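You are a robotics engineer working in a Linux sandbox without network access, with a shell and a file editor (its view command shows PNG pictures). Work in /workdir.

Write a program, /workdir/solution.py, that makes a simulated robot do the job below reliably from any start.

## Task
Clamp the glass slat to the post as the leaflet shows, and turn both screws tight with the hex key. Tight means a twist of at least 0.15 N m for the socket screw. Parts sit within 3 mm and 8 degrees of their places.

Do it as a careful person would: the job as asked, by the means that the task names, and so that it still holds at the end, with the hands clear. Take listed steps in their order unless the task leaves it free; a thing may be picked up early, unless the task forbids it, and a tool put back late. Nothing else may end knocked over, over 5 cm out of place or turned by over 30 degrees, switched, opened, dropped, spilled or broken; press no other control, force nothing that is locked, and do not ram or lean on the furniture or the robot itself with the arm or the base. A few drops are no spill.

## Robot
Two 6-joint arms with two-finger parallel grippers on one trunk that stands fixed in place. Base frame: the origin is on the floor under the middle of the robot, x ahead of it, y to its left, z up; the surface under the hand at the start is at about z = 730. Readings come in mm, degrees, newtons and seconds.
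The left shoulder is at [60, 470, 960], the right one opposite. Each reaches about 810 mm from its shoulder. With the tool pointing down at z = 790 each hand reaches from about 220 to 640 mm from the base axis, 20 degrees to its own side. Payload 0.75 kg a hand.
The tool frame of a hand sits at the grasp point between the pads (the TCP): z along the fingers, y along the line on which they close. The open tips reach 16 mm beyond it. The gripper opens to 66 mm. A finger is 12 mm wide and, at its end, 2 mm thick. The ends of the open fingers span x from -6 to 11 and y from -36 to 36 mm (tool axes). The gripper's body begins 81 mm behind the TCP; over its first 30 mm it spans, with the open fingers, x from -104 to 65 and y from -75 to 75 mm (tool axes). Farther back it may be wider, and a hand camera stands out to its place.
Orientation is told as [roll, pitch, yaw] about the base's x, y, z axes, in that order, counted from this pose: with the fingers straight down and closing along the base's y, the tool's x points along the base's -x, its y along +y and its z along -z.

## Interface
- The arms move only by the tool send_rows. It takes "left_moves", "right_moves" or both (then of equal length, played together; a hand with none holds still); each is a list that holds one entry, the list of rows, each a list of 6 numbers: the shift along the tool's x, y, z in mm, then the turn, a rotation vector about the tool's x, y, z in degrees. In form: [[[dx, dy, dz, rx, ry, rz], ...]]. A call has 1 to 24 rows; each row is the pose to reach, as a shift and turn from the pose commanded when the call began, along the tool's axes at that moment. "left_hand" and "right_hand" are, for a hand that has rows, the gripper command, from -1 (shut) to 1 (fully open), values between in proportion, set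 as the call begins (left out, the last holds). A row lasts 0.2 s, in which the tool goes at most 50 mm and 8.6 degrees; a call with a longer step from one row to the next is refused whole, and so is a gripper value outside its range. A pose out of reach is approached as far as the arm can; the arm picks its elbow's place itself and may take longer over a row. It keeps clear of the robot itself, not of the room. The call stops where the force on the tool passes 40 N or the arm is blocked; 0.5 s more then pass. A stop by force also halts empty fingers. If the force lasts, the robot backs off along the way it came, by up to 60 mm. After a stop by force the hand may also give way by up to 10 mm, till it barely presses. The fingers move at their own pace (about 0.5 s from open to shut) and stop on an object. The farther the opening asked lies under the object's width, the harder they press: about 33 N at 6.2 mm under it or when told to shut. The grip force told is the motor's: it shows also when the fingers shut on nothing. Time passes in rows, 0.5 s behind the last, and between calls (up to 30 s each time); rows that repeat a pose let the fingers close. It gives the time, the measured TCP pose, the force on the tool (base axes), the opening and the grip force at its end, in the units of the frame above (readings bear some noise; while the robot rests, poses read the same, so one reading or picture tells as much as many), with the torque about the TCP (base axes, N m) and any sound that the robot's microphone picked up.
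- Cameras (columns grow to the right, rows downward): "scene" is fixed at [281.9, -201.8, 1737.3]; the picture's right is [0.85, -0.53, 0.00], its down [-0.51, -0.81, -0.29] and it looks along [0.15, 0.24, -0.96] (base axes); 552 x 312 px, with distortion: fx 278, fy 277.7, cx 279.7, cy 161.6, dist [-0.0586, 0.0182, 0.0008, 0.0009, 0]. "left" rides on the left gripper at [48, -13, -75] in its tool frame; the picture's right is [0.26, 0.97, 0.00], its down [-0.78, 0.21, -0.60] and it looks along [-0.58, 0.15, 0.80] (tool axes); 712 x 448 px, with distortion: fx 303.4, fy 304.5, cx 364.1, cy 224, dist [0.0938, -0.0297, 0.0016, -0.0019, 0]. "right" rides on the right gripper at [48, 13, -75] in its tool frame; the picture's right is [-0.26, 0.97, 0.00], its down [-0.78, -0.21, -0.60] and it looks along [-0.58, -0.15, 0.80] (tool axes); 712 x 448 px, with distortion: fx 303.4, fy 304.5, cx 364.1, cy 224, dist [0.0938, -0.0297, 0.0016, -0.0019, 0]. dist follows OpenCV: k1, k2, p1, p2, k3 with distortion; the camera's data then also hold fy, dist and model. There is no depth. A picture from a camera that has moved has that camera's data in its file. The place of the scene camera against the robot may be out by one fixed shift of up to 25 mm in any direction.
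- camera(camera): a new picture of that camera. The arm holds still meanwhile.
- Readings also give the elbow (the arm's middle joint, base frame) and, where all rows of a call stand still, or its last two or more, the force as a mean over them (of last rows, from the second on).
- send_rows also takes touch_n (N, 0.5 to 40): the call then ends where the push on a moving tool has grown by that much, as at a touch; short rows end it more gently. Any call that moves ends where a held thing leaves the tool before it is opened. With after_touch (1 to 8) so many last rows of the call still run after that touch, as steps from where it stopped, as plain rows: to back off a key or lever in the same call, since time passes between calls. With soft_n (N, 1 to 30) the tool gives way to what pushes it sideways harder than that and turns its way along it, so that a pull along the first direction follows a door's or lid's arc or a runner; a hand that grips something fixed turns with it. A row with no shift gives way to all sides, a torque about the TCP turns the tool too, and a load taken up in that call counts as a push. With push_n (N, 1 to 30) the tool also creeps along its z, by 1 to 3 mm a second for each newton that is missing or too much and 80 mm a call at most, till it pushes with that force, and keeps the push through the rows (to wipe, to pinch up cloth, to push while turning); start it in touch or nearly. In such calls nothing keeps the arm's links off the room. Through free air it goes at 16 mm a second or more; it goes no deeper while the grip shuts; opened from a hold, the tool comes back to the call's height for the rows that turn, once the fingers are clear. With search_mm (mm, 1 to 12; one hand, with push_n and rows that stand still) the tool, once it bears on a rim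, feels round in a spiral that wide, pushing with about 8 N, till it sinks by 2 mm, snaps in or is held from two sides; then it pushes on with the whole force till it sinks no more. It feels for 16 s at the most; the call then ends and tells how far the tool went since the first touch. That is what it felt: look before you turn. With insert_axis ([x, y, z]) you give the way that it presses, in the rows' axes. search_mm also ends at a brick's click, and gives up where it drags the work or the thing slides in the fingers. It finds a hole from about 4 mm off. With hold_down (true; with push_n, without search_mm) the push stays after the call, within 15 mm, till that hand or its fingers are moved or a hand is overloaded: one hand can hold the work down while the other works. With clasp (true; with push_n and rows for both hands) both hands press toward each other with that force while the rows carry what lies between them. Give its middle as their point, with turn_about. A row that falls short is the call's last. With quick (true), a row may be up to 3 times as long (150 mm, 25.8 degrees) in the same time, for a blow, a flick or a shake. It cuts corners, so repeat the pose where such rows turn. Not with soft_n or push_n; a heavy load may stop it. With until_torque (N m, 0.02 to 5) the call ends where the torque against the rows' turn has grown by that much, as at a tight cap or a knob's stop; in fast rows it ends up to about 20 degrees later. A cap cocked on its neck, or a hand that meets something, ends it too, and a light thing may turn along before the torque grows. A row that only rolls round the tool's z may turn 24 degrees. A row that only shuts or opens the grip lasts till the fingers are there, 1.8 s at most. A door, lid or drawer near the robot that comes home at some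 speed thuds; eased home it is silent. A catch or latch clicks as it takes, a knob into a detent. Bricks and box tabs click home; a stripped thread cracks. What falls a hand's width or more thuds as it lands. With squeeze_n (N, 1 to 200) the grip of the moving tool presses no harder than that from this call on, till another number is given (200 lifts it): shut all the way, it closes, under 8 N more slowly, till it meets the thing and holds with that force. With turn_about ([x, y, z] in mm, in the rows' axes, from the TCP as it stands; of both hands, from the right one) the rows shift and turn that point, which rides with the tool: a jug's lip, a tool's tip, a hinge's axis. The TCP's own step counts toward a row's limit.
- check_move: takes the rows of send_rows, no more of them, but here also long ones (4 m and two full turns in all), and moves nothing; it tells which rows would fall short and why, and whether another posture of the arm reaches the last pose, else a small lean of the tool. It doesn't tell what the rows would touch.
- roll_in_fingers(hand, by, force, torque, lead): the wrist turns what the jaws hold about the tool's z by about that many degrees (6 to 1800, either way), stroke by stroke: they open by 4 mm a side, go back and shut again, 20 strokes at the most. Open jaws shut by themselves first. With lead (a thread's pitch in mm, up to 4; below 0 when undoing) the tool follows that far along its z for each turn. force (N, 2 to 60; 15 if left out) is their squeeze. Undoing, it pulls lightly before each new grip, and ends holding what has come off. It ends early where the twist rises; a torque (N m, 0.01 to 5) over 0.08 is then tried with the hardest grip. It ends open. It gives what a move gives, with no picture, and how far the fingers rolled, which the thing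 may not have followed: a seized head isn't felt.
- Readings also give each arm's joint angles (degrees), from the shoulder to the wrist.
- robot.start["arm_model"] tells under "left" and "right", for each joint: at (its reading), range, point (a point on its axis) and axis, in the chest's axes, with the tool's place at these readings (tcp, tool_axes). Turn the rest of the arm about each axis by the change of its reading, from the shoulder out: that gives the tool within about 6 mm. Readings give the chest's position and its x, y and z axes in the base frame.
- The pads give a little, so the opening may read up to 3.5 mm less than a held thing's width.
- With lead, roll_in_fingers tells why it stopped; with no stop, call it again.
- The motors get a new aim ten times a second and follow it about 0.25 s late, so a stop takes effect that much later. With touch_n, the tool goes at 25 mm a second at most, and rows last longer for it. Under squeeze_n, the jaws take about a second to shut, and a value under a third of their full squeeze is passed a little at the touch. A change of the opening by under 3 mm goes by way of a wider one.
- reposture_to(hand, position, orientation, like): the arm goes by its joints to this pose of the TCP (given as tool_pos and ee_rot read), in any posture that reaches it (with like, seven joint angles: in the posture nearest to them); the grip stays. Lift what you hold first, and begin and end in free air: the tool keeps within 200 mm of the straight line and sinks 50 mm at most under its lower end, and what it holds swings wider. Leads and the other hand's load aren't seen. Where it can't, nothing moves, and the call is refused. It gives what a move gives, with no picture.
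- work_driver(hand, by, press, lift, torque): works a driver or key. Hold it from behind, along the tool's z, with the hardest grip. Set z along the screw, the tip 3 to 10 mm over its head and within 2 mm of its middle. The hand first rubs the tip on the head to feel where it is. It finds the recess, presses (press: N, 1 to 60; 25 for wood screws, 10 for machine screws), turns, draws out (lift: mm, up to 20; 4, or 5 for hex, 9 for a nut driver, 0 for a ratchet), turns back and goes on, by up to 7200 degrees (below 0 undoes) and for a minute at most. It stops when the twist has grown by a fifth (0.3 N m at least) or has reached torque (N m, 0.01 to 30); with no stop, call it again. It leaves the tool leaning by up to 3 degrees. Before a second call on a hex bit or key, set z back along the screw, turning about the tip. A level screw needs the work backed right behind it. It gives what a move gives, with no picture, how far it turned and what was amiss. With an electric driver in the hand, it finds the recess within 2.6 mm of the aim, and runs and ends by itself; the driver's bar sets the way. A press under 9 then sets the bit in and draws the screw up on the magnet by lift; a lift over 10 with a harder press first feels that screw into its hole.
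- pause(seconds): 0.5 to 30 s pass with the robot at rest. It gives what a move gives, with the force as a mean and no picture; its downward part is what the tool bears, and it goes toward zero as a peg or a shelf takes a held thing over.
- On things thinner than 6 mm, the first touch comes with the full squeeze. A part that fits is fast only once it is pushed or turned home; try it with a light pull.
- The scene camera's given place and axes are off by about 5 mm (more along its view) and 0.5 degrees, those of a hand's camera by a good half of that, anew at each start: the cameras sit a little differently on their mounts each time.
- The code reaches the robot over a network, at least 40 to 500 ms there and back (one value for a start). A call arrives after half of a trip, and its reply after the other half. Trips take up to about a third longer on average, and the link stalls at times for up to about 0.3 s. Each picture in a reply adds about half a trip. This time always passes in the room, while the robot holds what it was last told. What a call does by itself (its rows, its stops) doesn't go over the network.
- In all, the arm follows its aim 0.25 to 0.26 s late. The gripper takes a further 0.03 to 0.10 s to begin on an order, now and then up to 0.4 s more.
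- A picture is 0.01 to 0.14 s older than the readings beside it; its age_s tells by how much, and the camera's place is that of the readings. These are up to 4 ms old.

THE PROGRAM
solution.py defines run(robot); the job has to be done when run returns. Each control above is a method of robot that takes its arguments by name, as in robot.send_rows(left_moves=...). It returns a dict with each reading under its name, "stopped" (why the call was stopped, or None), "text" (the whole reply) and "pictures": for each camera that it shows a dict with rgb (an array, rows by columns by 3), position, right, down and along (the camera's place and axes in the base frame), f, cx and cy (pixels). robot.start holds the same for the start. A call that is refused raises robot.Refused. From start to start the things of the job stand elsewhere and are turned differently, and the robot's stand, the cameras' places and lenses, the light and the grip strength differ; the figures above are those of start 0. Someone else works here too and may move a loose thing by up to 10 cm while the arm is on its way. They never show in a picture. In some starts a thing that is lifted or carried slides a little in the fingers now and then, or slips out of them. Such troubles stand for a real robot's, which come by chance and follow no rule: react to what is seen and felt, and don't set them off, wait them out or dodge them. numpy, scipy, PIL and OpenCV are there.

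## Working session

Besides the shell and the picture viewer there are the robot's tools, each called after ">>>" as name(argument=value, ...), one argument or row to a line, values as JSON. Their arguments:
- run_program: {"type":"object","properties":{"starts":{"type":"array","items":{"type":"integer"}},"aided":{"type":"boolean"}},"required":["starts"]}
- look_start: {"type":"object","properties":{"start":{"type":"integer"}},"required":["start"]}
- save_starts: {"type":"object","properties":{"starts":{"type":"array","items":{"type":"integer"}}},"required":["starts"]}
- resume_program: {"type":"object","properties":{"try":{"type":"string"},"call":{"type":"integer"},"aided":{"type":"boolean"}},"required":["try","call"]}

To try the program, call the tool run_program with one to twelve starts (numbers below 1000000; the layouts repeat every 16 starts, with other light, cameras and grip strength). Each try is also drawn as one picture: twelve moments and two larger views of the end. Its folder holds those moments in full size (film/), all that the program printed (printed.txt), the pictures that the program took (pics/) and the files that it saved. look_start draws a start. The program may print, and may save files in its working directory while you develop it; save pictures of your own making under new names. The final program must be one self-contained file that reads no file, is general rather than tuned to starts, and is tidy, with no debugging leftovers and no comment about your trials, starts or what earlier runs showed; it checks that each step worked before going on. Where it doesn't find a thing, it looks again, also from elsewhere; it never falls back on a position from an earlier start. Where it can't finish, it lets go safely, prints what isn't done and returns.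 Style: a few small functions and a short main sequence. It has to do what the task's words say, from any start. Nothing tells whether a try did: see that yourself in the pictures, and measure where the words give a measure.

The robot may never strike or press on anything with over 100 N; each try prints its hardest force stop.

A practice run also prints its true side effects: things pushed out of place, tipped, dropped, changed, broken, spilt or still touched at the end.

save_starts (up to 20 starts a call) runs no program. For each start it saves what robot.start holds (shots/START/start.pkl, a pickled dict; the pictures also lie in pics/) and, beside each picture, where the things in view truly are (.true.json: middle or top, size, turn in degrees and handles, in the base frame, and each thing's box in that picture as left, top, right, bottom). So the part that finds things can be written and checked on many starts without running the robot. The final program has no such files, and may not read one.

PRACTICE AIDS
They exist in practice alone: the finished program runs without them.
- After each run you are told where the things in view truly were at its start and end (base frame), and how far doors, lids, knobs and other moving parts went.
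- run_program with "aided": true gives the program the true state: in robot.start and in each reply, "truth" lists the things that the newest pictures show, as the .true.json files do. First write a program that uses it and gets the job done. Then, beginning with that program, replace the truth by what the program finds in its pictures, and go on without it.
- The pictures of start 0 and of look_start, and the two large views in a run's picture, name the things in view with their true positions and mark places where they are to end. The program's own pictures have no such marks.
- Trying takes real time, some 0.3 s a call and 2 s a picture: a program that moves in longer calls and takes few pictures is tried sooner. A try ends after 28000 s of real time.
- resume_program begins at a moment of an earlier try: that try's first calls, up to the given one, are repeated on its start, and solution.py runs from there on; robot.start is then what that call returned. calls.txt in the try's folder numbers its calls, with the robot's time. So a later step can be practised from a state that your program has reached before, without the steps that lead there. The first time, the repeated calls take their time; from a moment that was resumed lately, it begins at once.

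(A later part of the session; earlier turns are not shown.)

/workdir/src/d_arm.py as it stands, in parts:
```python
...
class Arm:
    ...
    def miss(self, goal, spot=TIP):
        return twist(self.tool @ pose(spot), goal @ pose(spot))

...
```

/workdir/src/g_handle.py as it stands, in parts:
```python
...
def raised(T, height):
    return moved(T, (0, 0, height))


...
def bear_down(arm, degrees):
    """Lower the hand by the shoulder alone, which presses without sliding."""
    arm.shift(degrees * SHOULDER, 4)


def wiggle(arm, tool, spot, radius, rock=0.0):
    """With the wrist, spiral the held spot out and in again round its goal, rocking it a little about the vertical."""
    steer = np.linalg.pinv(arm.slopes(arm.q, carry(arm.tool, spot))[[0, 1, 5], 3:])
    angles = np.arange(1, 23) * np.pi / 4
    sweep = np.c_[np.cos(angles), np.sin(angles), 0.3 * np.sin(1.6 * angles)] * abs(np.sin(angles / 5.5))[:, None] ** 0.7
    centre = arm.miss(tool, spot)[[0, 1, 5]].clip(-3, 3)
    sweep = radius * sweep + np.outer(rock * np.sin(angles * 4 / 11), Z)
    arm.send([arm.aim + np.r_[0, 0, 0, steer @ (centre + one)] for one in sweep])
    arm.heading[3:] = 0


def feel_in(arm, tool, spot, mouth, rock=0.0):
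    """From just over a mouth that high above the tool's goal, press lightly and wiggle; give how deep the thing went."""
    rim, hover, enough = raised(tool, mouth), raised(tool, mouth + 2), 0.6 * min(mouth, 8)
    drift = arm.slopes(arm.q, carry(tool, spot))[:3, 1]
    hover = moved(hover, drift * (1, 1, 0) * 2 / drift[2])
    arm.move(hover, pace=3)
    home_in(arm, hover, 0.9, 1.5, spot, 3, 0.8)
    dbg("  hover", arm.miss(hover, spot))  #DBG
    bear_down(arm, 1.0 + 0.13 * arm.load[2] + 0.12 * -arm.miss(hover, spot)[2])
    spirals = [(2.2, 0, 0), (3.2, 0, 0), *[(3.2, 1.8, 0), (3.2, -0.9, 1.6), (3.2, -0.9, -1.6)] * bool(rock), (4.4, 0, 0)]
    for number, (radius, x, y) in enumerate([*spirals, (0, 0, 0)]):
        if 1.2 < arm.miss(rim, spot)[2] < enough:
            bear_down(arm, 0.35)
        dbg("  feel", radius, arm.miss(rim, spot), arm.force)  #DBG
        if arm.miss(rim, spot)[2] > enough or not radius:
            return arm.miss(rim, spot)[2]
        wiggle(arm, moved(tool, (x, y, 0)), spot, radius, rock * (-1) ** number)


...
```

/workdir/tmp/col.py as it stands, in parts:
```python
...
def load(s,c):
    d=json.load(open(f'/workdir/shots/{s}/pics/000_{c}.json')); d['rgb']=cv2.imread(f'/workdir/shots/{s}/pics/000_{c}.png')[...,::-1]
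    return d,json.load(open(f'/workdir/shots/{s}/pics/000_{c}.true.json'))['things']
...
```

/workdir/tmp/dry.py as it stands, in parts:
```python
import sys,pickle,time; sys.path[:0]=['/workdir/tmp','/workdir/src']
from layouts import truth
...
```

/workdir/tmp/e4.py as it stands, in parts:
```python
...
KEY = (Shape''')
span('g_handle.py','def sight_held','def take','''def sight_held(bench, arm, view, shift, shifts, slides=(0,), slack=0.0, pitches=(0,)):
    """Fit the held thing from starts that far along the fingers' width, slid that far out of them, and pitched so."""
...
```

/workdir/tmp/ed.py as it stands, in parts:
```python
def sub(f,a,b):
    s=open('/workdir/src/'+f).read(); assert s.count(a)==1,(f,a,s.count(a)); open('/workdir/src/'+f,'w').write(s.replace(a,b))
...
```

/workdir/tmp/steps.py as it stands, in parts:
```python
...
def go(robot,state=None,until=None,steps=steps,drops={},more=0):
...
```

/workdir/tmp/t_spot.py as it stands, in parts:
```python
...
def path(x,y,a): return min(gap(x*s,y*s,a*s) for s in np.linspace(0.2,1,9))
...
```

```bash
cd /workdir && python3 tmp/prs.py 44 46 52 2>&1 | head -140; python3 tmp/ff.py 44 46 52
```

```text
left screw 76 lever 472 N/deg@450 [2.68 0.23] res 1.93 f0 [-3.4  -2.23 -0.45  1.95  3.3 ] free f1 [0.59 1.7  2.81] rim f1 [ 4.    6.15 13.03]
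left pin 73 lever 446 N/deg@450 [2.54 2.86] res 2.63 f0 [-4.54 -2.6   0.    1.9   2.88] free f1 [2.02 3.1  7.53] rim f1 [ 2.23  7.85 13.77]
left pad 76 lever 445 N/deg@450 [3.21 0.51] res 2.04 f0 [-4.3  -3.32 -1.9   0.93  2.32] free f1 [0.67 1.75 3.19] rim f1 [2.88 6.3  8.57]
left glass 36 lever 424 N/deg@450 [ 2.9 -0.1] res 1.44 f0 [-6.3  -5.67 -1.35  0.12  0.75] free f1 [-1.48  0.2   1.5 ] rim f1 [3.61 6.4  6.58]
left cover 69 lever 466 N/deg@450 [2.69 2.09] res 1.88 f0 [-4.66 -0.6   0.5   1.1   1.86] free f1 [1.19 3.35 5.6 ] rim f1 [5.8  7.15 9.54]
left key 216 lever 492 N/deg@450 [1.27 3.88] res 3.07 f0 [-3.73 -1.9   0.65  2.5   8.22] free f1 [-1.4  1.8  7.3] rim f1 [ 2.29  7.7  16.86]
left post 35 lever 499 N/deg@450 [2.36 3.97] res 3.14 f0 [-10.68  -9.15  -6.2   -4.3   -2.27] free f1 [-2.75  0.8   7.08] rim f1 [ 8.46  9.85 11.25]
right screw 74 lever 374 N/deg@450 [2.91 0.62] res 2.42 f0 [-4.3  -3.08 -0.3   2.45  3.9 ] free f1 [1.36 2.8  4.04] rim f1 [ 1.79  9.9  14.72]
right [329.55  -5.3    1.7   12.75   1.2    0.81   0.06]
right [330.76  -5.8    1.8   12.9   -0.2    0.78  -1.43]
right [416.08  -3.1    2.    18.8    2.     0.44   0.44]
right [346.8   -4.5    2.8   14.55   2.7    0.04   0.73]
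right [353.52  -3.3    3.    13.69   1.1    1.5    0.58]
left [485.34  -3.4    3.1   22.84   0.4    1.54  -0.08]
right [398.22  -3.6    3.3   16.82   1.4    1.19   0.6 ]
right [418.49  -3.     3.7   17.3    3.8   -1.37   0.41]
left [493.92  -2.5    4.3   13.58   0.2    0.57  -1.12]
left [461.59  -1.9    4.7   17.46   1.6    0.99   0.49]
left [447.88  -3.4    5.6   23.23   2.3   -1.85  -1.55]
right [364.18  -3.9    5.7   15.63   1.    -0.03  -1.04]
left [503.6    0.7    5.8    9.12   2.3   -0.3    0.01]
left [493.74   0.7    6.     9.75   0.9    0.11  -0.97]
left [464.19  -0.3    6.     9.84   3.5   -1.31   0.15]
left [446.88  -1.3    6.    13.82   3.1    0.07   1.18]
left [493.96  -1.     6.3   19.94   4.2   -1.17   0.95]
left [493.86  -2.8    6.6   18.85   0.7    1.24  -0.03]
left [476.34   1.     6.9    8.9    2.2   -0.58  -0.39]
right [376.12  -3.4    7.1   16.16   1.2    0.18  -0.6 ]
left [480.55  -0.5    7.3   16.23   1.4   -0.32  -0.95]
left [479.59   2.6    9.9    7.41  -0.     0.94  -1.07]
right [351.98  -4.1    9.9   13.7    0.1    0.34  -1.52]
left [483.87   0.4    9.9   19.07  -0.2    0.45  -1.74]
right [405.04   1.9   10.4    6.44   0.3    0.72  -0.97]
right [434.86   3.9   10.8    7.83   1.8   -0.32  -0.52]
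right [368.77   2.7   11.2   10.97   0.4    0.25  -1.33]
right [366.96  -3.8   12.2   15.52   0.4    0.11  -1.49]
left [456.61   5.    12.8   11.06   0.1    0.51  -1.39]
right [367.56   4.8   12.8    7.07   0.3    0.5   -1.18]
right [365.77   5.7   12.8    6.42   2.    -0.11  -0.1 ]
right [348.53   2.3   13.4    6.12   1.1   -0.1   -1.01]
left [465.55   5.1   13.7    9.47   0.5   -1.4   -2.94]
right [352.22   2.5   14.6    6.44   1.4   -0.42  -1.  ]
right [354.56   5.1   15.8    6.88   0.3   -0.9   -2.55]
stowscrew 74 on rim 39
    -9..3 N: n 13 ok 11 first 9 z0 2.8
    3..5 N: n 14 ok 14 first 13 z0 3.2
    5..7 N: n 1 ok 1 first 0 z0 -1.0
    7..9 N: n 1 ok 1 first 0 z0 -0.6
    9..11 N: n 3 ok 2 first 0 z0 -1.0
    11..40 N: n 7 ok 7 first 0 z0 -1.2
post 35 on rim 8
    3..5 N: n 1 ok 1 first 1 z0 4.7
    5..7 N: n 1 ok 1 first 1 z0 4.6
    7..9 N: n 1 ok 1 first 1 z0 0.9
    9..11 N: n 2 ok 2 first 2 z0 4.2
    11..40 N: n 3 ok 3 first 1 z0 1.3
pin 73 on rim 52
    -9..3 N: n 5 ok 5 first 1 z0 1.1
    3..5 N: n 12 ok 12 first 9 z0 1.3
    5..7 N: n 5 ok 5 first 5 z0 1.0
    7..9 N: n 13 ok 13 first 5 z0 -0.2
    9..11 N: n 9 ok 9 first 8 z0 0.4
    11..40 N: n 8 ok 8 first 7 z0 -0.5
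pad 76 on rim 41
    -9..3 N: n 6 ok 6 first 4 z0 1.7
    3..5 N: n 4 ok 4 first 2 z0 0.5
    5..7 N: n 21 ok 19 first 12 z0 0.2
    7..9 N: n 8 ok 6 first 4 z0 0.0
    9..11 N: n 2 ok 0 first 0 z0 0.1
glass 36 on rim 4
    -9..3 N: n 1 ok 1 first 1 z0 4.7
    3..5 N: n 1 ok 1 first 0 z0 -0.5
    5..7 N: n 2 ok 2 first 1 z0 -0.3
cover 69 on rim 15
    5..7 N: n 7 ok 7 first 5 z0 0.6
    7..9 N: n 3 ok 3 first 1 z0 0.9
    9..11 N: n 4 ok 2 first 1 z0 0.8
    11..40 N: n 1 ok 1 first 0 z0 1.3
screw 76 on rim 19
    -9..3 N: n 2 ok 2 first 2 z0 4.5
    3..5 N: n 3 ok 3 first 2 z0 -0.2
    5..7 N: n 8 ok 8 first 3 z0 -0.1
    7..9 N: n 2 ok 2 first 1 z0 0.6
    9..11 N: n 2 ok 1 first 0 z0 -1.4
    11..40 N: n 2 ok 2 first 0 z0 -2.2
key 173 on rim 144
    -9..3 N: n 8 ok 8 first 4 z0 0.7
    3..5 N: n 17 ok 14 first 11 z0 0.6
    5..7 N: n 28 ok 21 first 13 z0 0.1
    7..9 N: n 30 ok 25 first 15 z0 0.6
    9..11 N: n 24 ok 22 first 12 z0 0.5
    11..40 N: n 37 ok 27 first 15 z0 -0.6
keyback 43 on rim 16
    -9..3 N: n 1 ok 1 first 1 z0 0.5
    3..5 N: n 1 ok 0 first 0 z0 1.3
    5..7 N: n 7 ok 5 first 3 z0 -0.3
    7..9 N: n 1 ok 0 first 0 z0 0.5
    9..11 N: n 2 ok 1 first 1 z0 1.2
    11..40 N: n 4 ok 2 first 0 z0 -4.5
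```

```bash
cd /workdir && cat > tmp/ff2.py <<'E'
import sys,glob,numpy as np
for run in sys.argv[2:]:
  for d in sorted(glob.glob('/workdir/runs/%03d_start*'%int(run))):
    what=None; cur=None; phase='R'
    def end():
        global cur
        if cur and len(cur['f'])>1 and cur['k'][1:]==sys.argv[1]: print(cur['k'][0],cur['s'],cur['n'],' | '.join('%.1f %.1fN'%x for x in cur['f']))
        cur=None
    for l in open(d+'/dbg.txt'):
        w=l.replace('[',' ').replace(']',' ').split()
        if len(w)<3 or not w[0].isdigit(): continue
        if w[1]=='MARK' and w[2]=='slid': phase='L'
        if w[1]=='reach': what=w[2]
        if w[1]=='hover': end(); cur=dict(k=phase+str(what),f=[],s=d[14:],n=w[0],hz=float(w[4]))
        elif w[1]=='feel' and cur: cur['f'].append((float(w[5]),float(w[11])))
    end()
E
python3 tmp/ff2.py screw 44 46 52 | sort
```

```text
L 044_start41 531 4.8 1.9N | 9.5 1.0N
L 044_start44 552 -1.1 9.9N | -0.9 7.0N | 0.1 8.8N | 6.2 1.4N
L 044_start47 456 0.0 5.8N | 0.1 5.6N | 5.2 2.1N
L 044_start47 524 -0.4 6.9N | -0.3 5.5N | 5.6 2.1N
L 044_start48 464 0.9 6.3N | 1.5 11.0N | 2.7 12.6N | 4.0 15.2N
L 044_start50 554 -1.4 12.8N | -0.4 11.9N | 0.0 9.7N | 7.0 0.8N
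L 044_start55 458 -0.9 7.3N | 5.2 2.2N
L 046_start52 472 -1.0 6.0N | 5.2 0.3N
L 046_start70 563 0.1 6.0N | 4.9 0.4N
L 046_start78 471 -0.1 3.1N | 4.2 1.7N | 7.1 1.6N
L 052_start1001 560 -0.0 6.6N | 5.1 0.3N
L 052_start1001 627 0.5 4.7N | 1.2 7.0N | 5.4 1.1N
L 052_start1003 570 2.1 8.6N | 2.9 8.5N | 3.6 11.5N | 5.6 8.2N
L 052_start1004 614 -1.7 9.9N | -1.2 11.6N | 0.1 9.9N | 1.9 12.5N
L 052_start1028 497 -1.1 4.3N | 3.7 1.8N | 5.8 1.7N
L 052_start1028 572 -2.9 13.7N | 0.5 13.3N | 2.3 15.2N | 6.6 9.9N
L 052_start1036 665 -1.6 5.6N | -0.9 5.1N | 6.5 0.3N
L 052_start1095 797 1.2 6.0N | 1.9 9.9N | 2.9 12.4N | 5.8 9.0N
L 052_start1095 820 4.3 1.1N | 5.2 1.3N
R 044_start44 146 4.2 3.0N | 7.9 1.8N
R 044_start47 131 4.2 4.1N | 5.8 1.5N
R 044_start48 113 -0.6 7.1N | 3.3 3.6N | 4.9 0.9N
R 044_start48 142 -1.0 5.7N | 2.2 2.4N | 4.9 2.1N
R 044_start49 114 -1.5 9.9N | -1.3 9.0N | -0.5 8.1N | 2.9 2.7N
R 044_start49 126 -2.5 15.8N | -1.8 12.2N | -0.8 12.0N | 3.8 1.6N
R 044_start49 156 3.5 3.7N | 5.7 2.6N
R 044_start50 136 0.1 1.7N | 0.3 2.4N | 0.8 1.4N | 1.8 1.5N
R 044_start50 150 3.9 3.2N | 5.6 2.0N
R 044_start51 147 0.4 2.0N | 2.7 2.4N | 5.2 2.0N
R 044_start53 118 0.4 3.7N | 2.4 3.2N | 4.5 3.3N | 7.1 2.5N
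R 044_start53 149 4.5 3.9N | 7.6 1.0N
R 044_start54 121 4.7 2.9N | 7.5 1.6N
R 046_start56 142 0.6 3.3N | 4.8 1.2N
R 046_start69 135 -1.0 10.4N | -0.7 9.9N | 4.2 2.8N | 6.9 0.5N
R 046_start70 144 -0.5 10.8N | -0.3 10.6N | 0.4 9.4N | 5.8 1.1N
R 046_start71 114 0.7 2.8N | 2.2 2.8N | 4.0 3.0N | 5.9 2.0N
R 046_start74 100 -1.0 14.6N | -0.5 10.1N | 0.4 7.4N | 4.5 2.5N
R 046_start74 129 4.6 2.8N | 6.4 0.9N
R 046_start75 112 -1.2 12.8N | 1.1 11.9N | 5.9 1.4N
R 046_start76 140 -1.5 12.2N | -0.1 11.2N | 4.7 3.2N | 7.2 2.7N
R 046_start76 170 3.9 2.0N | 5.2 1.6N
R 052_start1003 113 3.2 1.6N | 5.4 2.9N
R 052_start1003 143 3.9 3.9N | 5.5 1.7N
R 052_start1004 147 3.9 3.6N | 6.7 1.0N
R 052_start1004 179 2.9 2.8N | 5.3 2.3N
R 052_start1028 139 4.5 1.7N | 6.7 2.0N
R 052_start1036 134 -0.1 12.8N | 1.9 15.6N | 5.0 8.7N
R 052_start1036 153 4.2 1.1N | 5.8 1.3N
R 052_start1036 185 0.6 3.0N | 4.5 2.9N | 5.3 1.5N
R 052_start1046 145 4.7 2.4N | 9.8 1.4N
R 052_start1067 146 4.3 3.0N | 6.9 0.9N
R 052_start1083 114 -1.3 11.2N | -0.2 12.6N | 5.0 3.7N
R 052_start1083 144 3.6 2.8N | 5.7 1.5N
R 052_start1088 136 4.2 3.6N | 7.9 2.1N
R 052_start1095 137 -1.0 13.4N | -0.1 11.4N | 0.8 9.0N | 4.8 2.4N
R 052_start1095 168 -1.4 1.8N | 0.9 0.1N | 0.5 2.7N | 1.2 1.9N
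R 052_start1095 182 2.2 3.1N | 4.0 1.6N | 5.0 1.3N
R 052_start1096 139 4.5 3.6N | 7.6 1.8N
```

```bash
cd /workdir && cat tmp/ed.py | head -30 && python3 - <<'E'
import sys; sys.path[:0]=['/workdir/tmp']
from ed import *
sub('g_handle.py','''def wiggle(arm, tool, spot, radius, rock=0.0):''','''def bear_lightly(arm, goal, spot):
    """Lower the held spot toward goal in small steps, as long as it meets with no more than a light push."""
    for _ in range(6):
        if arm.force[2] > 4.5 or arm.miss(goal, spot)[2] > 0:
            return
        bear_down(arm, 0.25)
        dbg("    light", arm.miss(goal, spot)[2], arm.force[2])  #DBG


def wiggle(arm, tool, spot, radius, rock=0.0):''')
sub('g_handle.py','''    bear_down(arm, 1.0 + 0.13 * arm.load[2] + 0.12 * -arm.miss(hover, spot)[2])
''','''    frail = arm.cargo.shape is SCREW                        # under a firm push it swings aside in the fingers
    if not frail:
        bear_down(arm, 1.0 + 0.13 * arm.load[2] + 0.12 * -arm.miss(hover, spot)[2])
''')
sub('g_handle.py','''        if 1.2 < arm.miss(rim, spot)[2] < enough:
            bear_down(arm, 0.35)
''','''        if frail:
            bear_lightly(arm, raised(rim, -enough), spot)
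        elif 1.2 < arm.miss(rim, spot)[2] < enough:
            bear_down(arm, 0.35)
''')
E
sed -n '/^def feel_in/,/^def push_home/p' src/g_handle.py; cat solution.py; time python3 tmp/dry.py 0 2>&1 | tail -5
```

```text
def sub(f,a,b):
    s=open('/workdir/src/'+f).read(); assert s.count(a)==1,(f,a,s.count(a)); open('/workdir/src/'+f,'w').write(s.replace(a,b))
def span(f,a,b,new):
    s=open('/workdir/src/'+f).read(); assert s.count(a)==1,(f,a,s.count(a)); i=s.index(a); j=s.index(b,i+1) if b else len(s); open('/workdir/src/'+f,'w').write(s[:i]+new+s[j:])
def feel_in(arm, tool, spot, mouth, rock=0.0):
    """From just over a mouth that high above the tool's goal, press lightly and wiggle; give how deep the thing went."""
    rim, hover, enough = raised(tool, mouth), raised(tool, mouth + 2), 0.6 * min(mouth, 8)
    drift = arm.slopes(arm.q, carry(tool, spot))[:3, 1]
    hover = moved(hover, drift * (1, 1, 0) * 2 / drift[2])
    arm.move(hover, pace=3)
    home_in(arm, hover, 0.9, 1.5, spot, 3, 0.8)
    dbg("  hover", arm.miss(hover, spot))  #DBG
    frail = arm.cargo.shape is SCREW                        # under a firm push it swings aside in the fingers
    if not frail:
        bear_down(arm, 1.0 + 0.13 * arm.load[2] + 0.12 * -arm.miss(hover, spot)[2])
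    spirals = [(2.2, 0, 0), (3.2, 0, 0), *[(3.2, 1.8, 0), (3.2, -0.9, 1.6), (3.2, -0.9, -1.6)] * bool(rock), (4.4, 0, 0)]
    for number, (radius, x, y) in enumerate([*spirals, (0, 0, 0)]):
        if frail:
            bear_lightly(arm, raised(rim, -enough), spot)
        elif 1.2 < arm.miss(rim, spot)[2] < enough:
            bear_down(arm, 0.35)
        dbg("  feel", radius, arm.miss(rim, spot), arm.force)  #DBG
        if arm.miss(rim, spot)[2] > enough or not radius:
            return arm.miss(rim, spot)[2]
        wiggle(arm, moved(tool, (x, y, 0)), spot, radius, rock * (-1) ** number)


def push_home(arm, tool, spot):
import sys; sys.path[:0]=['/workdir/tmp','/workdir/src']
from steps import *
def run(robot): go(robot, more=2, drops={1004:['post'],1083:['post','cover'],1056:['post','scene'],1095:['scene','cover'],1046:['cover'],1088:['cover'],1028:['cover'],1067:['cover'],1003:['cover'],1096:['cover']})
0 stow:0 stow:0 l:0 r:0 jig[502. 365.] pad:16 key l:0 r:0 jig[533.  10.] 3.4
real	0m4.410s
user	0m4.231s
sys	0m0.080s
```

```bash
cd /workdir && cat > solution.py <<'E'
import sys; sys.path[:0]=['/workdir/tmp','/workdir/src']
from steps import *
def run(robot): go(robot, more=2)
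E
mkdir -p bak/c8 && cp src/*.py bak/c8/
```

```text
(no output)
```

>>> run_program(
  starts=[79,80,81,82,83,84,85,86],
  aided=true,
)

```text
start 79: the program ran to its end; ended at 1976 s after 1080 calls; force stops 0; side effects: none; picture: runs/053_start79/film.png
truly, at the start (base frame, mm): clamp post middle [349.0, -167.0, 762.0], turned 94.0 degrees; glass slat middle [408.0, 75.0, 758.0], turned 0.0 degrees; rubber pad middle [338.0, 175.0, 753.0], turned -90.0 degrees; clamp cover middle [567.0, 84.0, 751.0], turned 115.0 degrees; safety pin middle [405.0, -488.0, 754.0], turned 79.0 degrees; rubber pad middle [408.0, 175.0, 753.0], turned -90.0 degrees; clamp cover middle [595.0, 240.0, 751.0], turned 158.0 degrees; socket screw middle [455.0, -323.0, 759.0], turned -162.0 degrees; socket screw middle [391.0, -432.0, 759.0], turned 100.0 degrees; hex key middle [523.0, -390.0, 796.0], turned -90.0 degrees; cream job board middle [463.0, -140.0, 758.0], turned -90.0 degrees; clamping jig middle [533.0, -140.0, 759.0], turned -90.0 degrees
truly, at the end (base frame, mm): clamp post middle [549.0, -138.0, 780.0], turned -90.0 degrees; glass slat middle [499.0, -139.0, 780.0], turned -90.0 degrees; clamp cover middle [527.0, -201.0, 790.0], turned -90.0 degrees; clamp cover middle [527.0, -75.0, 790.0], turned -87.0 degrees; socket screw middle [545.0, -76.0, 791.0], turned -164.0 degrees; hex key middle [524.0, -388.0, 796.0], turned -90.0 degrees; cloth middle [552.0, -711.0, 741.0]; cream job board middle [464.0, -140.0, 758.0], turned -90.0 degrees
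Setback with the post: stopped in row 1 (left hand): the held thing left the tool; the commanded pose is now the measured one.
A screw is tight at 0.34 N m.
A screw is tight at 0.35 N m.

start 80: the program ran to its end; ended at 1648 s after 882 calls; force stops 0; side effects: none; picture: runs/053_start80/film.png
truly, at the start (base frame, mm): clamp post middle [352.0, 10.0, 762.0], turned -90.0 degrees; glass slat middle [408.0, 225.0, 758.0], turned 0.0 degrees; safety pin middle [373.0, -194.0, 754.0], turned 137.0 degrees; rubber pad middle [338.0, 325.0, 753.0], turned -90.0 degrees; clamp cover middle [495.0, 373.0, 751.0], turned 139.0 degrees; safety pin middle [298.0, -214.0, 754.0], turned 16.0 degrees; rubber pad middle [408.0, 325.0, 753.0], turned -90.0 degrees; clamp cover middle [406.0, 393.0, 751.0], turned -45.0 degrees; socket screw middle [420.0, -183.0, 759.0], turned -8.0 degrees; hex key middle [523.0, -240.0, 796.0], turned -90.0 degrees; cream job board middle [463.0, 10.0, 758.0], turned -90.0 degrees; clamping jig middle [533.0, 10.0, 759.0], turned -90.0 degrees
truly, at the end (base frame, mm): clamp post middle [548.0, 13.0, 780.0], turned -90.0 degrees; glass slat middle [499.0, 13.0, 780.0], turned -90.0 degrees; clamp cover middle [528.0, -49.0, 790.0], turned -89.0 degrees; clamp cover middle [528.0, 74.0, 790.0], turned -90.0 degrees; socket screw middle [544.0, 75.0, 792.0], turned 43.0 degrees; socket screw middle [544.0, -49.0, 791.0], turned 60.0 degrees; cloth middle [552.0, -561.0, 741.0]
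A screw is tight at 0.34 N m.
Setback with the key: the key has left the hand.
Setback with the key: the key is not where it was.
Setback with the key: the key is not where it was.
Setback with the key: the key is not where it was.

start 81: the program ran to its end; ended at 3164 s after 1416 calls; force stops 0; side effects: none; picture: runs/053_start81/film.png
truly, at the start (base frame, mm): clamp post middle [352.0, -40.0, 762.0], turned -90.0 degrees; glass slat middle [408.0, 175.0, 758.0], turned 0.0 degrees; rubber pad middle [338.0, 275.0, 753.0], turned -90.0 degrees; clamp cover middle [504.0, 357.0, 751.0], turned 106.0 degrees; safety pin middle [404.0, -254.0, 754.0], turned 76.0 degrees; rubber pad middle [408.0, 275.0, 753.0], turned -90.0 degrees; clamp cover middle [615.0, 308.0, 751.0], turned 69.0 degrees; socket screw middle [423.0, -225.0, 759.0], turned -92.0 degrees; socket screw middle [313.0, -332.0, 759.0], turned -79.0 degrees; hex key middle [523.0, -290.0, 796.0], turned -90.0 degrees; cream job board middle [463.0, -40.0, 758.0], turned -90.0 degrees; clamping jig middle [533.0, -40.0, 759.0], turned -90.0 degrees
truly, at the end (base frame, mm): clamp post middle [521.0, 354.0, 780.0], turned -89.0 degrees; glass slat middle [471.0, 354.0, 780.0], turned -89.0 degrees; clamp cover middle [483.0, 435.0, 794.0], turned -88.0 degrees; clamp cover middle [501.0, 291.0, 790.0], turned -84.0 degrees; cloth middle [552.0, -611.0, 741.0]; clamping jig middle [506.0, 353.0, 759.0], turned -89.0 degrees; cream job board middle [430.0, 358.0, 758.0], turned -90.0 degrees
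Setback with the screw: the screw is not at its place.
Setback with the screw: the screw is not where it was.
A screw is tight at 0.39 N m.
Setback with the screw: the screw is not where it was.

start 82: the program ran to its end; ended at 1707 s after 851 calls; force stops 1, the hardest at 40 N; side effects: none; picture: runs/053_start82/film.png
truly, at the start (base frame, mm): clamp post middle [335.0, -53.0, 762.0], turned 103.0 degrees; glass slat middle [408.0, 175.0, 758.0], turned 0.0 degrees; safety pin middle [422.0, -233.0, 754.0], turned -80.0 degrees; rubber pad middle [338.0, 275.0, 753.0], turned -90.0 degrees; clamp cover middle [506.0, 292.0, 751.0], turned -131.0 degrees; safety pin middle [368.0, -375.0, 754.0], turned -53.0 degrees; rubber pad middle [408.0, 275.0, 753.0], turned -90.0 degrees; clamp cover middle [625.0, 215.0, 751.0], turned 171.0 degrees; socket screw middle [465.0, -270.0, 759.0], turned 153.0 degrees; socket screw middle [293.0, -419.0, 759.0], turned 77.0 degrees; hex key middle [523.0, -290.0, 796.0], turned -90.0 degrees; cream job board middle [463.0, -40.0, 758.0], turned -90.0 degrees; clamping jig middle [533.0, -40.0, 759.0], turned -90.0 degrees
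truly, at the end (base frame, mm): clamp post middle [548.0, -40.0, 780.0], turned -90.0 degrees; glass slat middle [500.0, -39.0, 780.0], turned -89.0 degrees; clamp cover middle [527.0, 21.0, 790.0], turned -91.0 degrees; clamp cover middle [528.0, -101.0, 790.0], turned -90.0 degrees; socket screw middle [544.0, -102.0, 791.0], turned 139.0 degrees; hex key middle [523.0, -289.0, 796.0], turned -90.0 degrees; cloth middle [552.0, -611.0, 741.0]
A screw is tight at 0.39 N m.
A screw is tight at 0.30 N m.

start 83: the program ran to its end; ended at 2225 s after 1026 calls; force stops 0; side effects: none; picture: runs/053_start83/film.png
truly, at the start (base frame, mm): clamp post middle [402.0, 10.0, 762.0], turned -90.0 degrees; glass slat middle [458.0, 225.0, 758.0], turned 0.0 degrees; safety pin middle [393.0, -163.0, 754.0], turned 66.0 degrees; rubber pad middle [388.0, 325.0, 753.0], turned -90.0 degrees; clamp cover middle [724.0, 283.0, 746.0], turned -84.0 degrees; safety pin middle [322.0, -215.0, 754.0], turned 119.0 degrees; rubber pad middle [458.0, 325.0, 753.0], turned -90.0 degrees; clamp cover middle [566.0, 403.0, 751.0], turned 119.0 degrees; socket screw middle [455.0, -189.0, 759.0], turned -16.0 degrees; socket screw middle [328.0, -373.0, 759.0], turned -121.0 degrees; cream job board middle [513.0, 10.0, 758.0], turned -90.0 degrees; clamping jig middle [583.0, 10.0, 759.0], turned -90.0 degrees; hex key middle [573.0, -240.0, 796.0], turned -90.0 degrees
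truly, at the end (base frame, mm): clamp post middle [599.0, 14.0, 780.0], turned -91.0 degrees; glass slat middle [550.0, 15.0, 780.0], turned -91.0 degrees; clamp cover middle [578.0, 77.0, 790.0], turned -91.0 degrees; clamp cover middle [576.0, -48.0, 790.0], turned -91.0 degrees; socket screw middle [594.0, -48.0, 791.0], turned -26.0 degrees; socket screw middle [596.0, 76.0, 791.0], turned -28.0 degrees; hex key middle [570.0, -239.0, 796.0], turned -89.0 degrees; cloth middle [602.0, -561.0, 741.0]
Setback with the pad: stopped in row 18 (left hand): the held thing left the tool; the commanded pose is now the measured one.
Setback with the cover: no grip serves to fit the cover.
A screw is tight at 0.37 N m.
A screw is tight at 0.36 N m.

start 84: the program ran to its end; ended at 1641 s after 942 calls; force stops 1, the hardest at 40 N; side effects: none; picture: runs/053_start84/film.png
truly, at the start (base frame, mm): clamp post middle [383.0, -74.0, 762.0], turned -100.0 degrees; glass slat middle [458.0, 125.0, 758.0], turned 0.0 degrees; safety pin middle [369.0, -286.0, 754.0], turned 47.0 degrees; rubber pad middle [388.0, 225.0, 753.0], turned -90.0 degrees; clamp cover middle [522.0, 218.0, 752.0], turned -99.0 degrees; safety pin middle [416.0, -264.0, 754.0], turned 46.0 degrees; rubber pad middle [458.0, 225.0, 753.0], turned -90.0 degrees; clamp cover middle [659.0, 297.0, 751.0], turned 52.0 degrees; socket screw middle [351.0, -375.0, 759.0], turned 18.0 degrees; socket screw middle [323.0, -336.0, 759.0], turned 103.0 degrees; hex key middle [573.0, -340.0, 796.0], turned -90.0 degrees; cream job board middle [513.0, -90.0, 758.0], turned -90.0 degrees; clamping jig middle [583.0, -90.0, 759.0], turned -90.0 degrees
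truly, at the end (base frame, mm): clamp post middle [602.0, -88.0, 780.0], turned -90.0 degrees; glass slat middle [552.0, -90.0, 780.0], turned -90.0 degrees; clamp cover middle [580.0, -26.0, 790.0], turned -88.0 degrees; clamp cover middle [580.0, -151.0, 790.0], turned -85.0 degrees; socket screw middle [598.0, -150.0, 791.0], turned 66.0 degrees; hex key middle [572.0, -335.0, 796.0], turned -86.0 degrees; cloth middle [602.0, -661.0, 741.0]
A screw is tight at 0.36 N m.
A screw is tight at 0.36 N m.

start 85: the program ran to its end; ended at 1580 s after 855 calls; force stops 1, the hardest at 40 N; side effects: none; picture: runs/053_start85/film.png
truly, at the start (base frame, mm): clamp post middle [402.0, 10.0, 762.0], turned -90.0 degrees; glass slat middle [458.0, 225.0, 758.0], turned 0.0 degrees; safety pin middle [321.0, -347.0, 754.0], turned 115.0 degrees; rubber pad middle [388.0, 325.0, 753.0], turned -90.0 degrees; clamp cover middle [627.0, 222.0, 751.0], turned -153.0 degrees; safety pin middle [416.0, -208.0, 754.0], turned -9.0 degrees; rubber pad middle [458.0, 325.0, 753.0], turned -90.0 degrees; clamp cover middle [628.0, 392.0, 751.0], turned -78.0 degrees; socket screw middle [358.0, -321.0, 759.0], turned -4.0 degrees; socket screw middle [479.0, -298.0, 759.0], turned 38.0 degrees; cream job board middle [513.0, 10.0, 758.0], turned -90.0 degrees; clamping jig middle [583.0, 10.0, 759.0], turned -90.0 degrees; hex key middle [573.0, -240.0, 796.0], turned -90.0 degrees
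truly, at the end (base frame, mm): clamp post middle [598.0, 12.0, 780.0], turned -90.0 degrees; glass slat middle [549.0, 13.0, 780.0], turned -90.0 degrees; clamp cover middle [577.0, 74.0, 790.0], turned -91.0 degrees; clamp cover middle [577.0, -49.0, 790.0], turned -88.0 degrees; socket screw middle [595.0, 74.0, 791.0], turned 52.0 degrees; socket screw middle [594.0, -50.0, 791.0], turned 85.0 degrees; hex key middle [575.0, -241.0, 796.0], turned -90.0 degrees; cloth middle [602.0, -561.0, 741.0]
A screw is tight at 0.30 N m.
A screw is tight at 0.45 N m.

start 86: the program ran to its end; ended at 1598 s after 857 calls; force stops 1, the hardest at 40 N; side effects: none; picture: runs/053_start86/film.png
truly, at the start (base frame, mm): clamp post middle [398.0, -5.0, 762.0], turned 76.0 degrees; glass slat middle [458.0, 275.0, 758.0], turned 0.0 degrees; rubber pad middle [388.0, 375.0, 753.0], turned -90.0 degrees; clamp cover middle [392.0, 458.0, 751.0], turned 131.0 degrees; safety pin middle [428.0, -330.0, 754.0], turned 158.0 degrees; rubber pad middle [458.0, 375.0, 753.0], turned -90.0 degrees; clamp cover middle [678.0, 451.0, 751.0], turned -3.0 degrees; socket screw middle [494.0, -147.0, 759.0], turned -88.0 degrees; socket screw middle [336.0, -203.0, 759.0], turned -131.0 degrees; hex key middle [573.0, -190.0, 796.0], turned -90.0 degrees; cream job board middle [513.0, 60.0, 758.0], turned -90.0 degrees; clamping jig middle [583.0, 60.0, 759.0], turned -90.0 degrees
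truly, at the end (base frame, mm): clamp post middle [598.0, 62.0, 780.0], turned -90.0 degrees; glass slat middle [548.0, 60.0, 780.0], turned -90.0 degrees; clamp cover middle [576.0, 123.0, 790.0], turned -90.0 degrees; clamp cover middle [576.0, -1.0, 790.0], turned -85.0 degrees; socket screw middle [593.0, 0.0, 791.0], turned -43.0 degrees; socket screw middle [594.0, 124.0, 791.0], turned -64.0 degrees; cloth middle [602.0, -511.0, 741.0]; hex key middle [572.0, -187.0, 796.0], turned -88.0 degrees
Setback with the cover: no grip serves to fit the cover.
A screw is tight at 0.33 N m.
A screw is tight at 0.44 N m.
```

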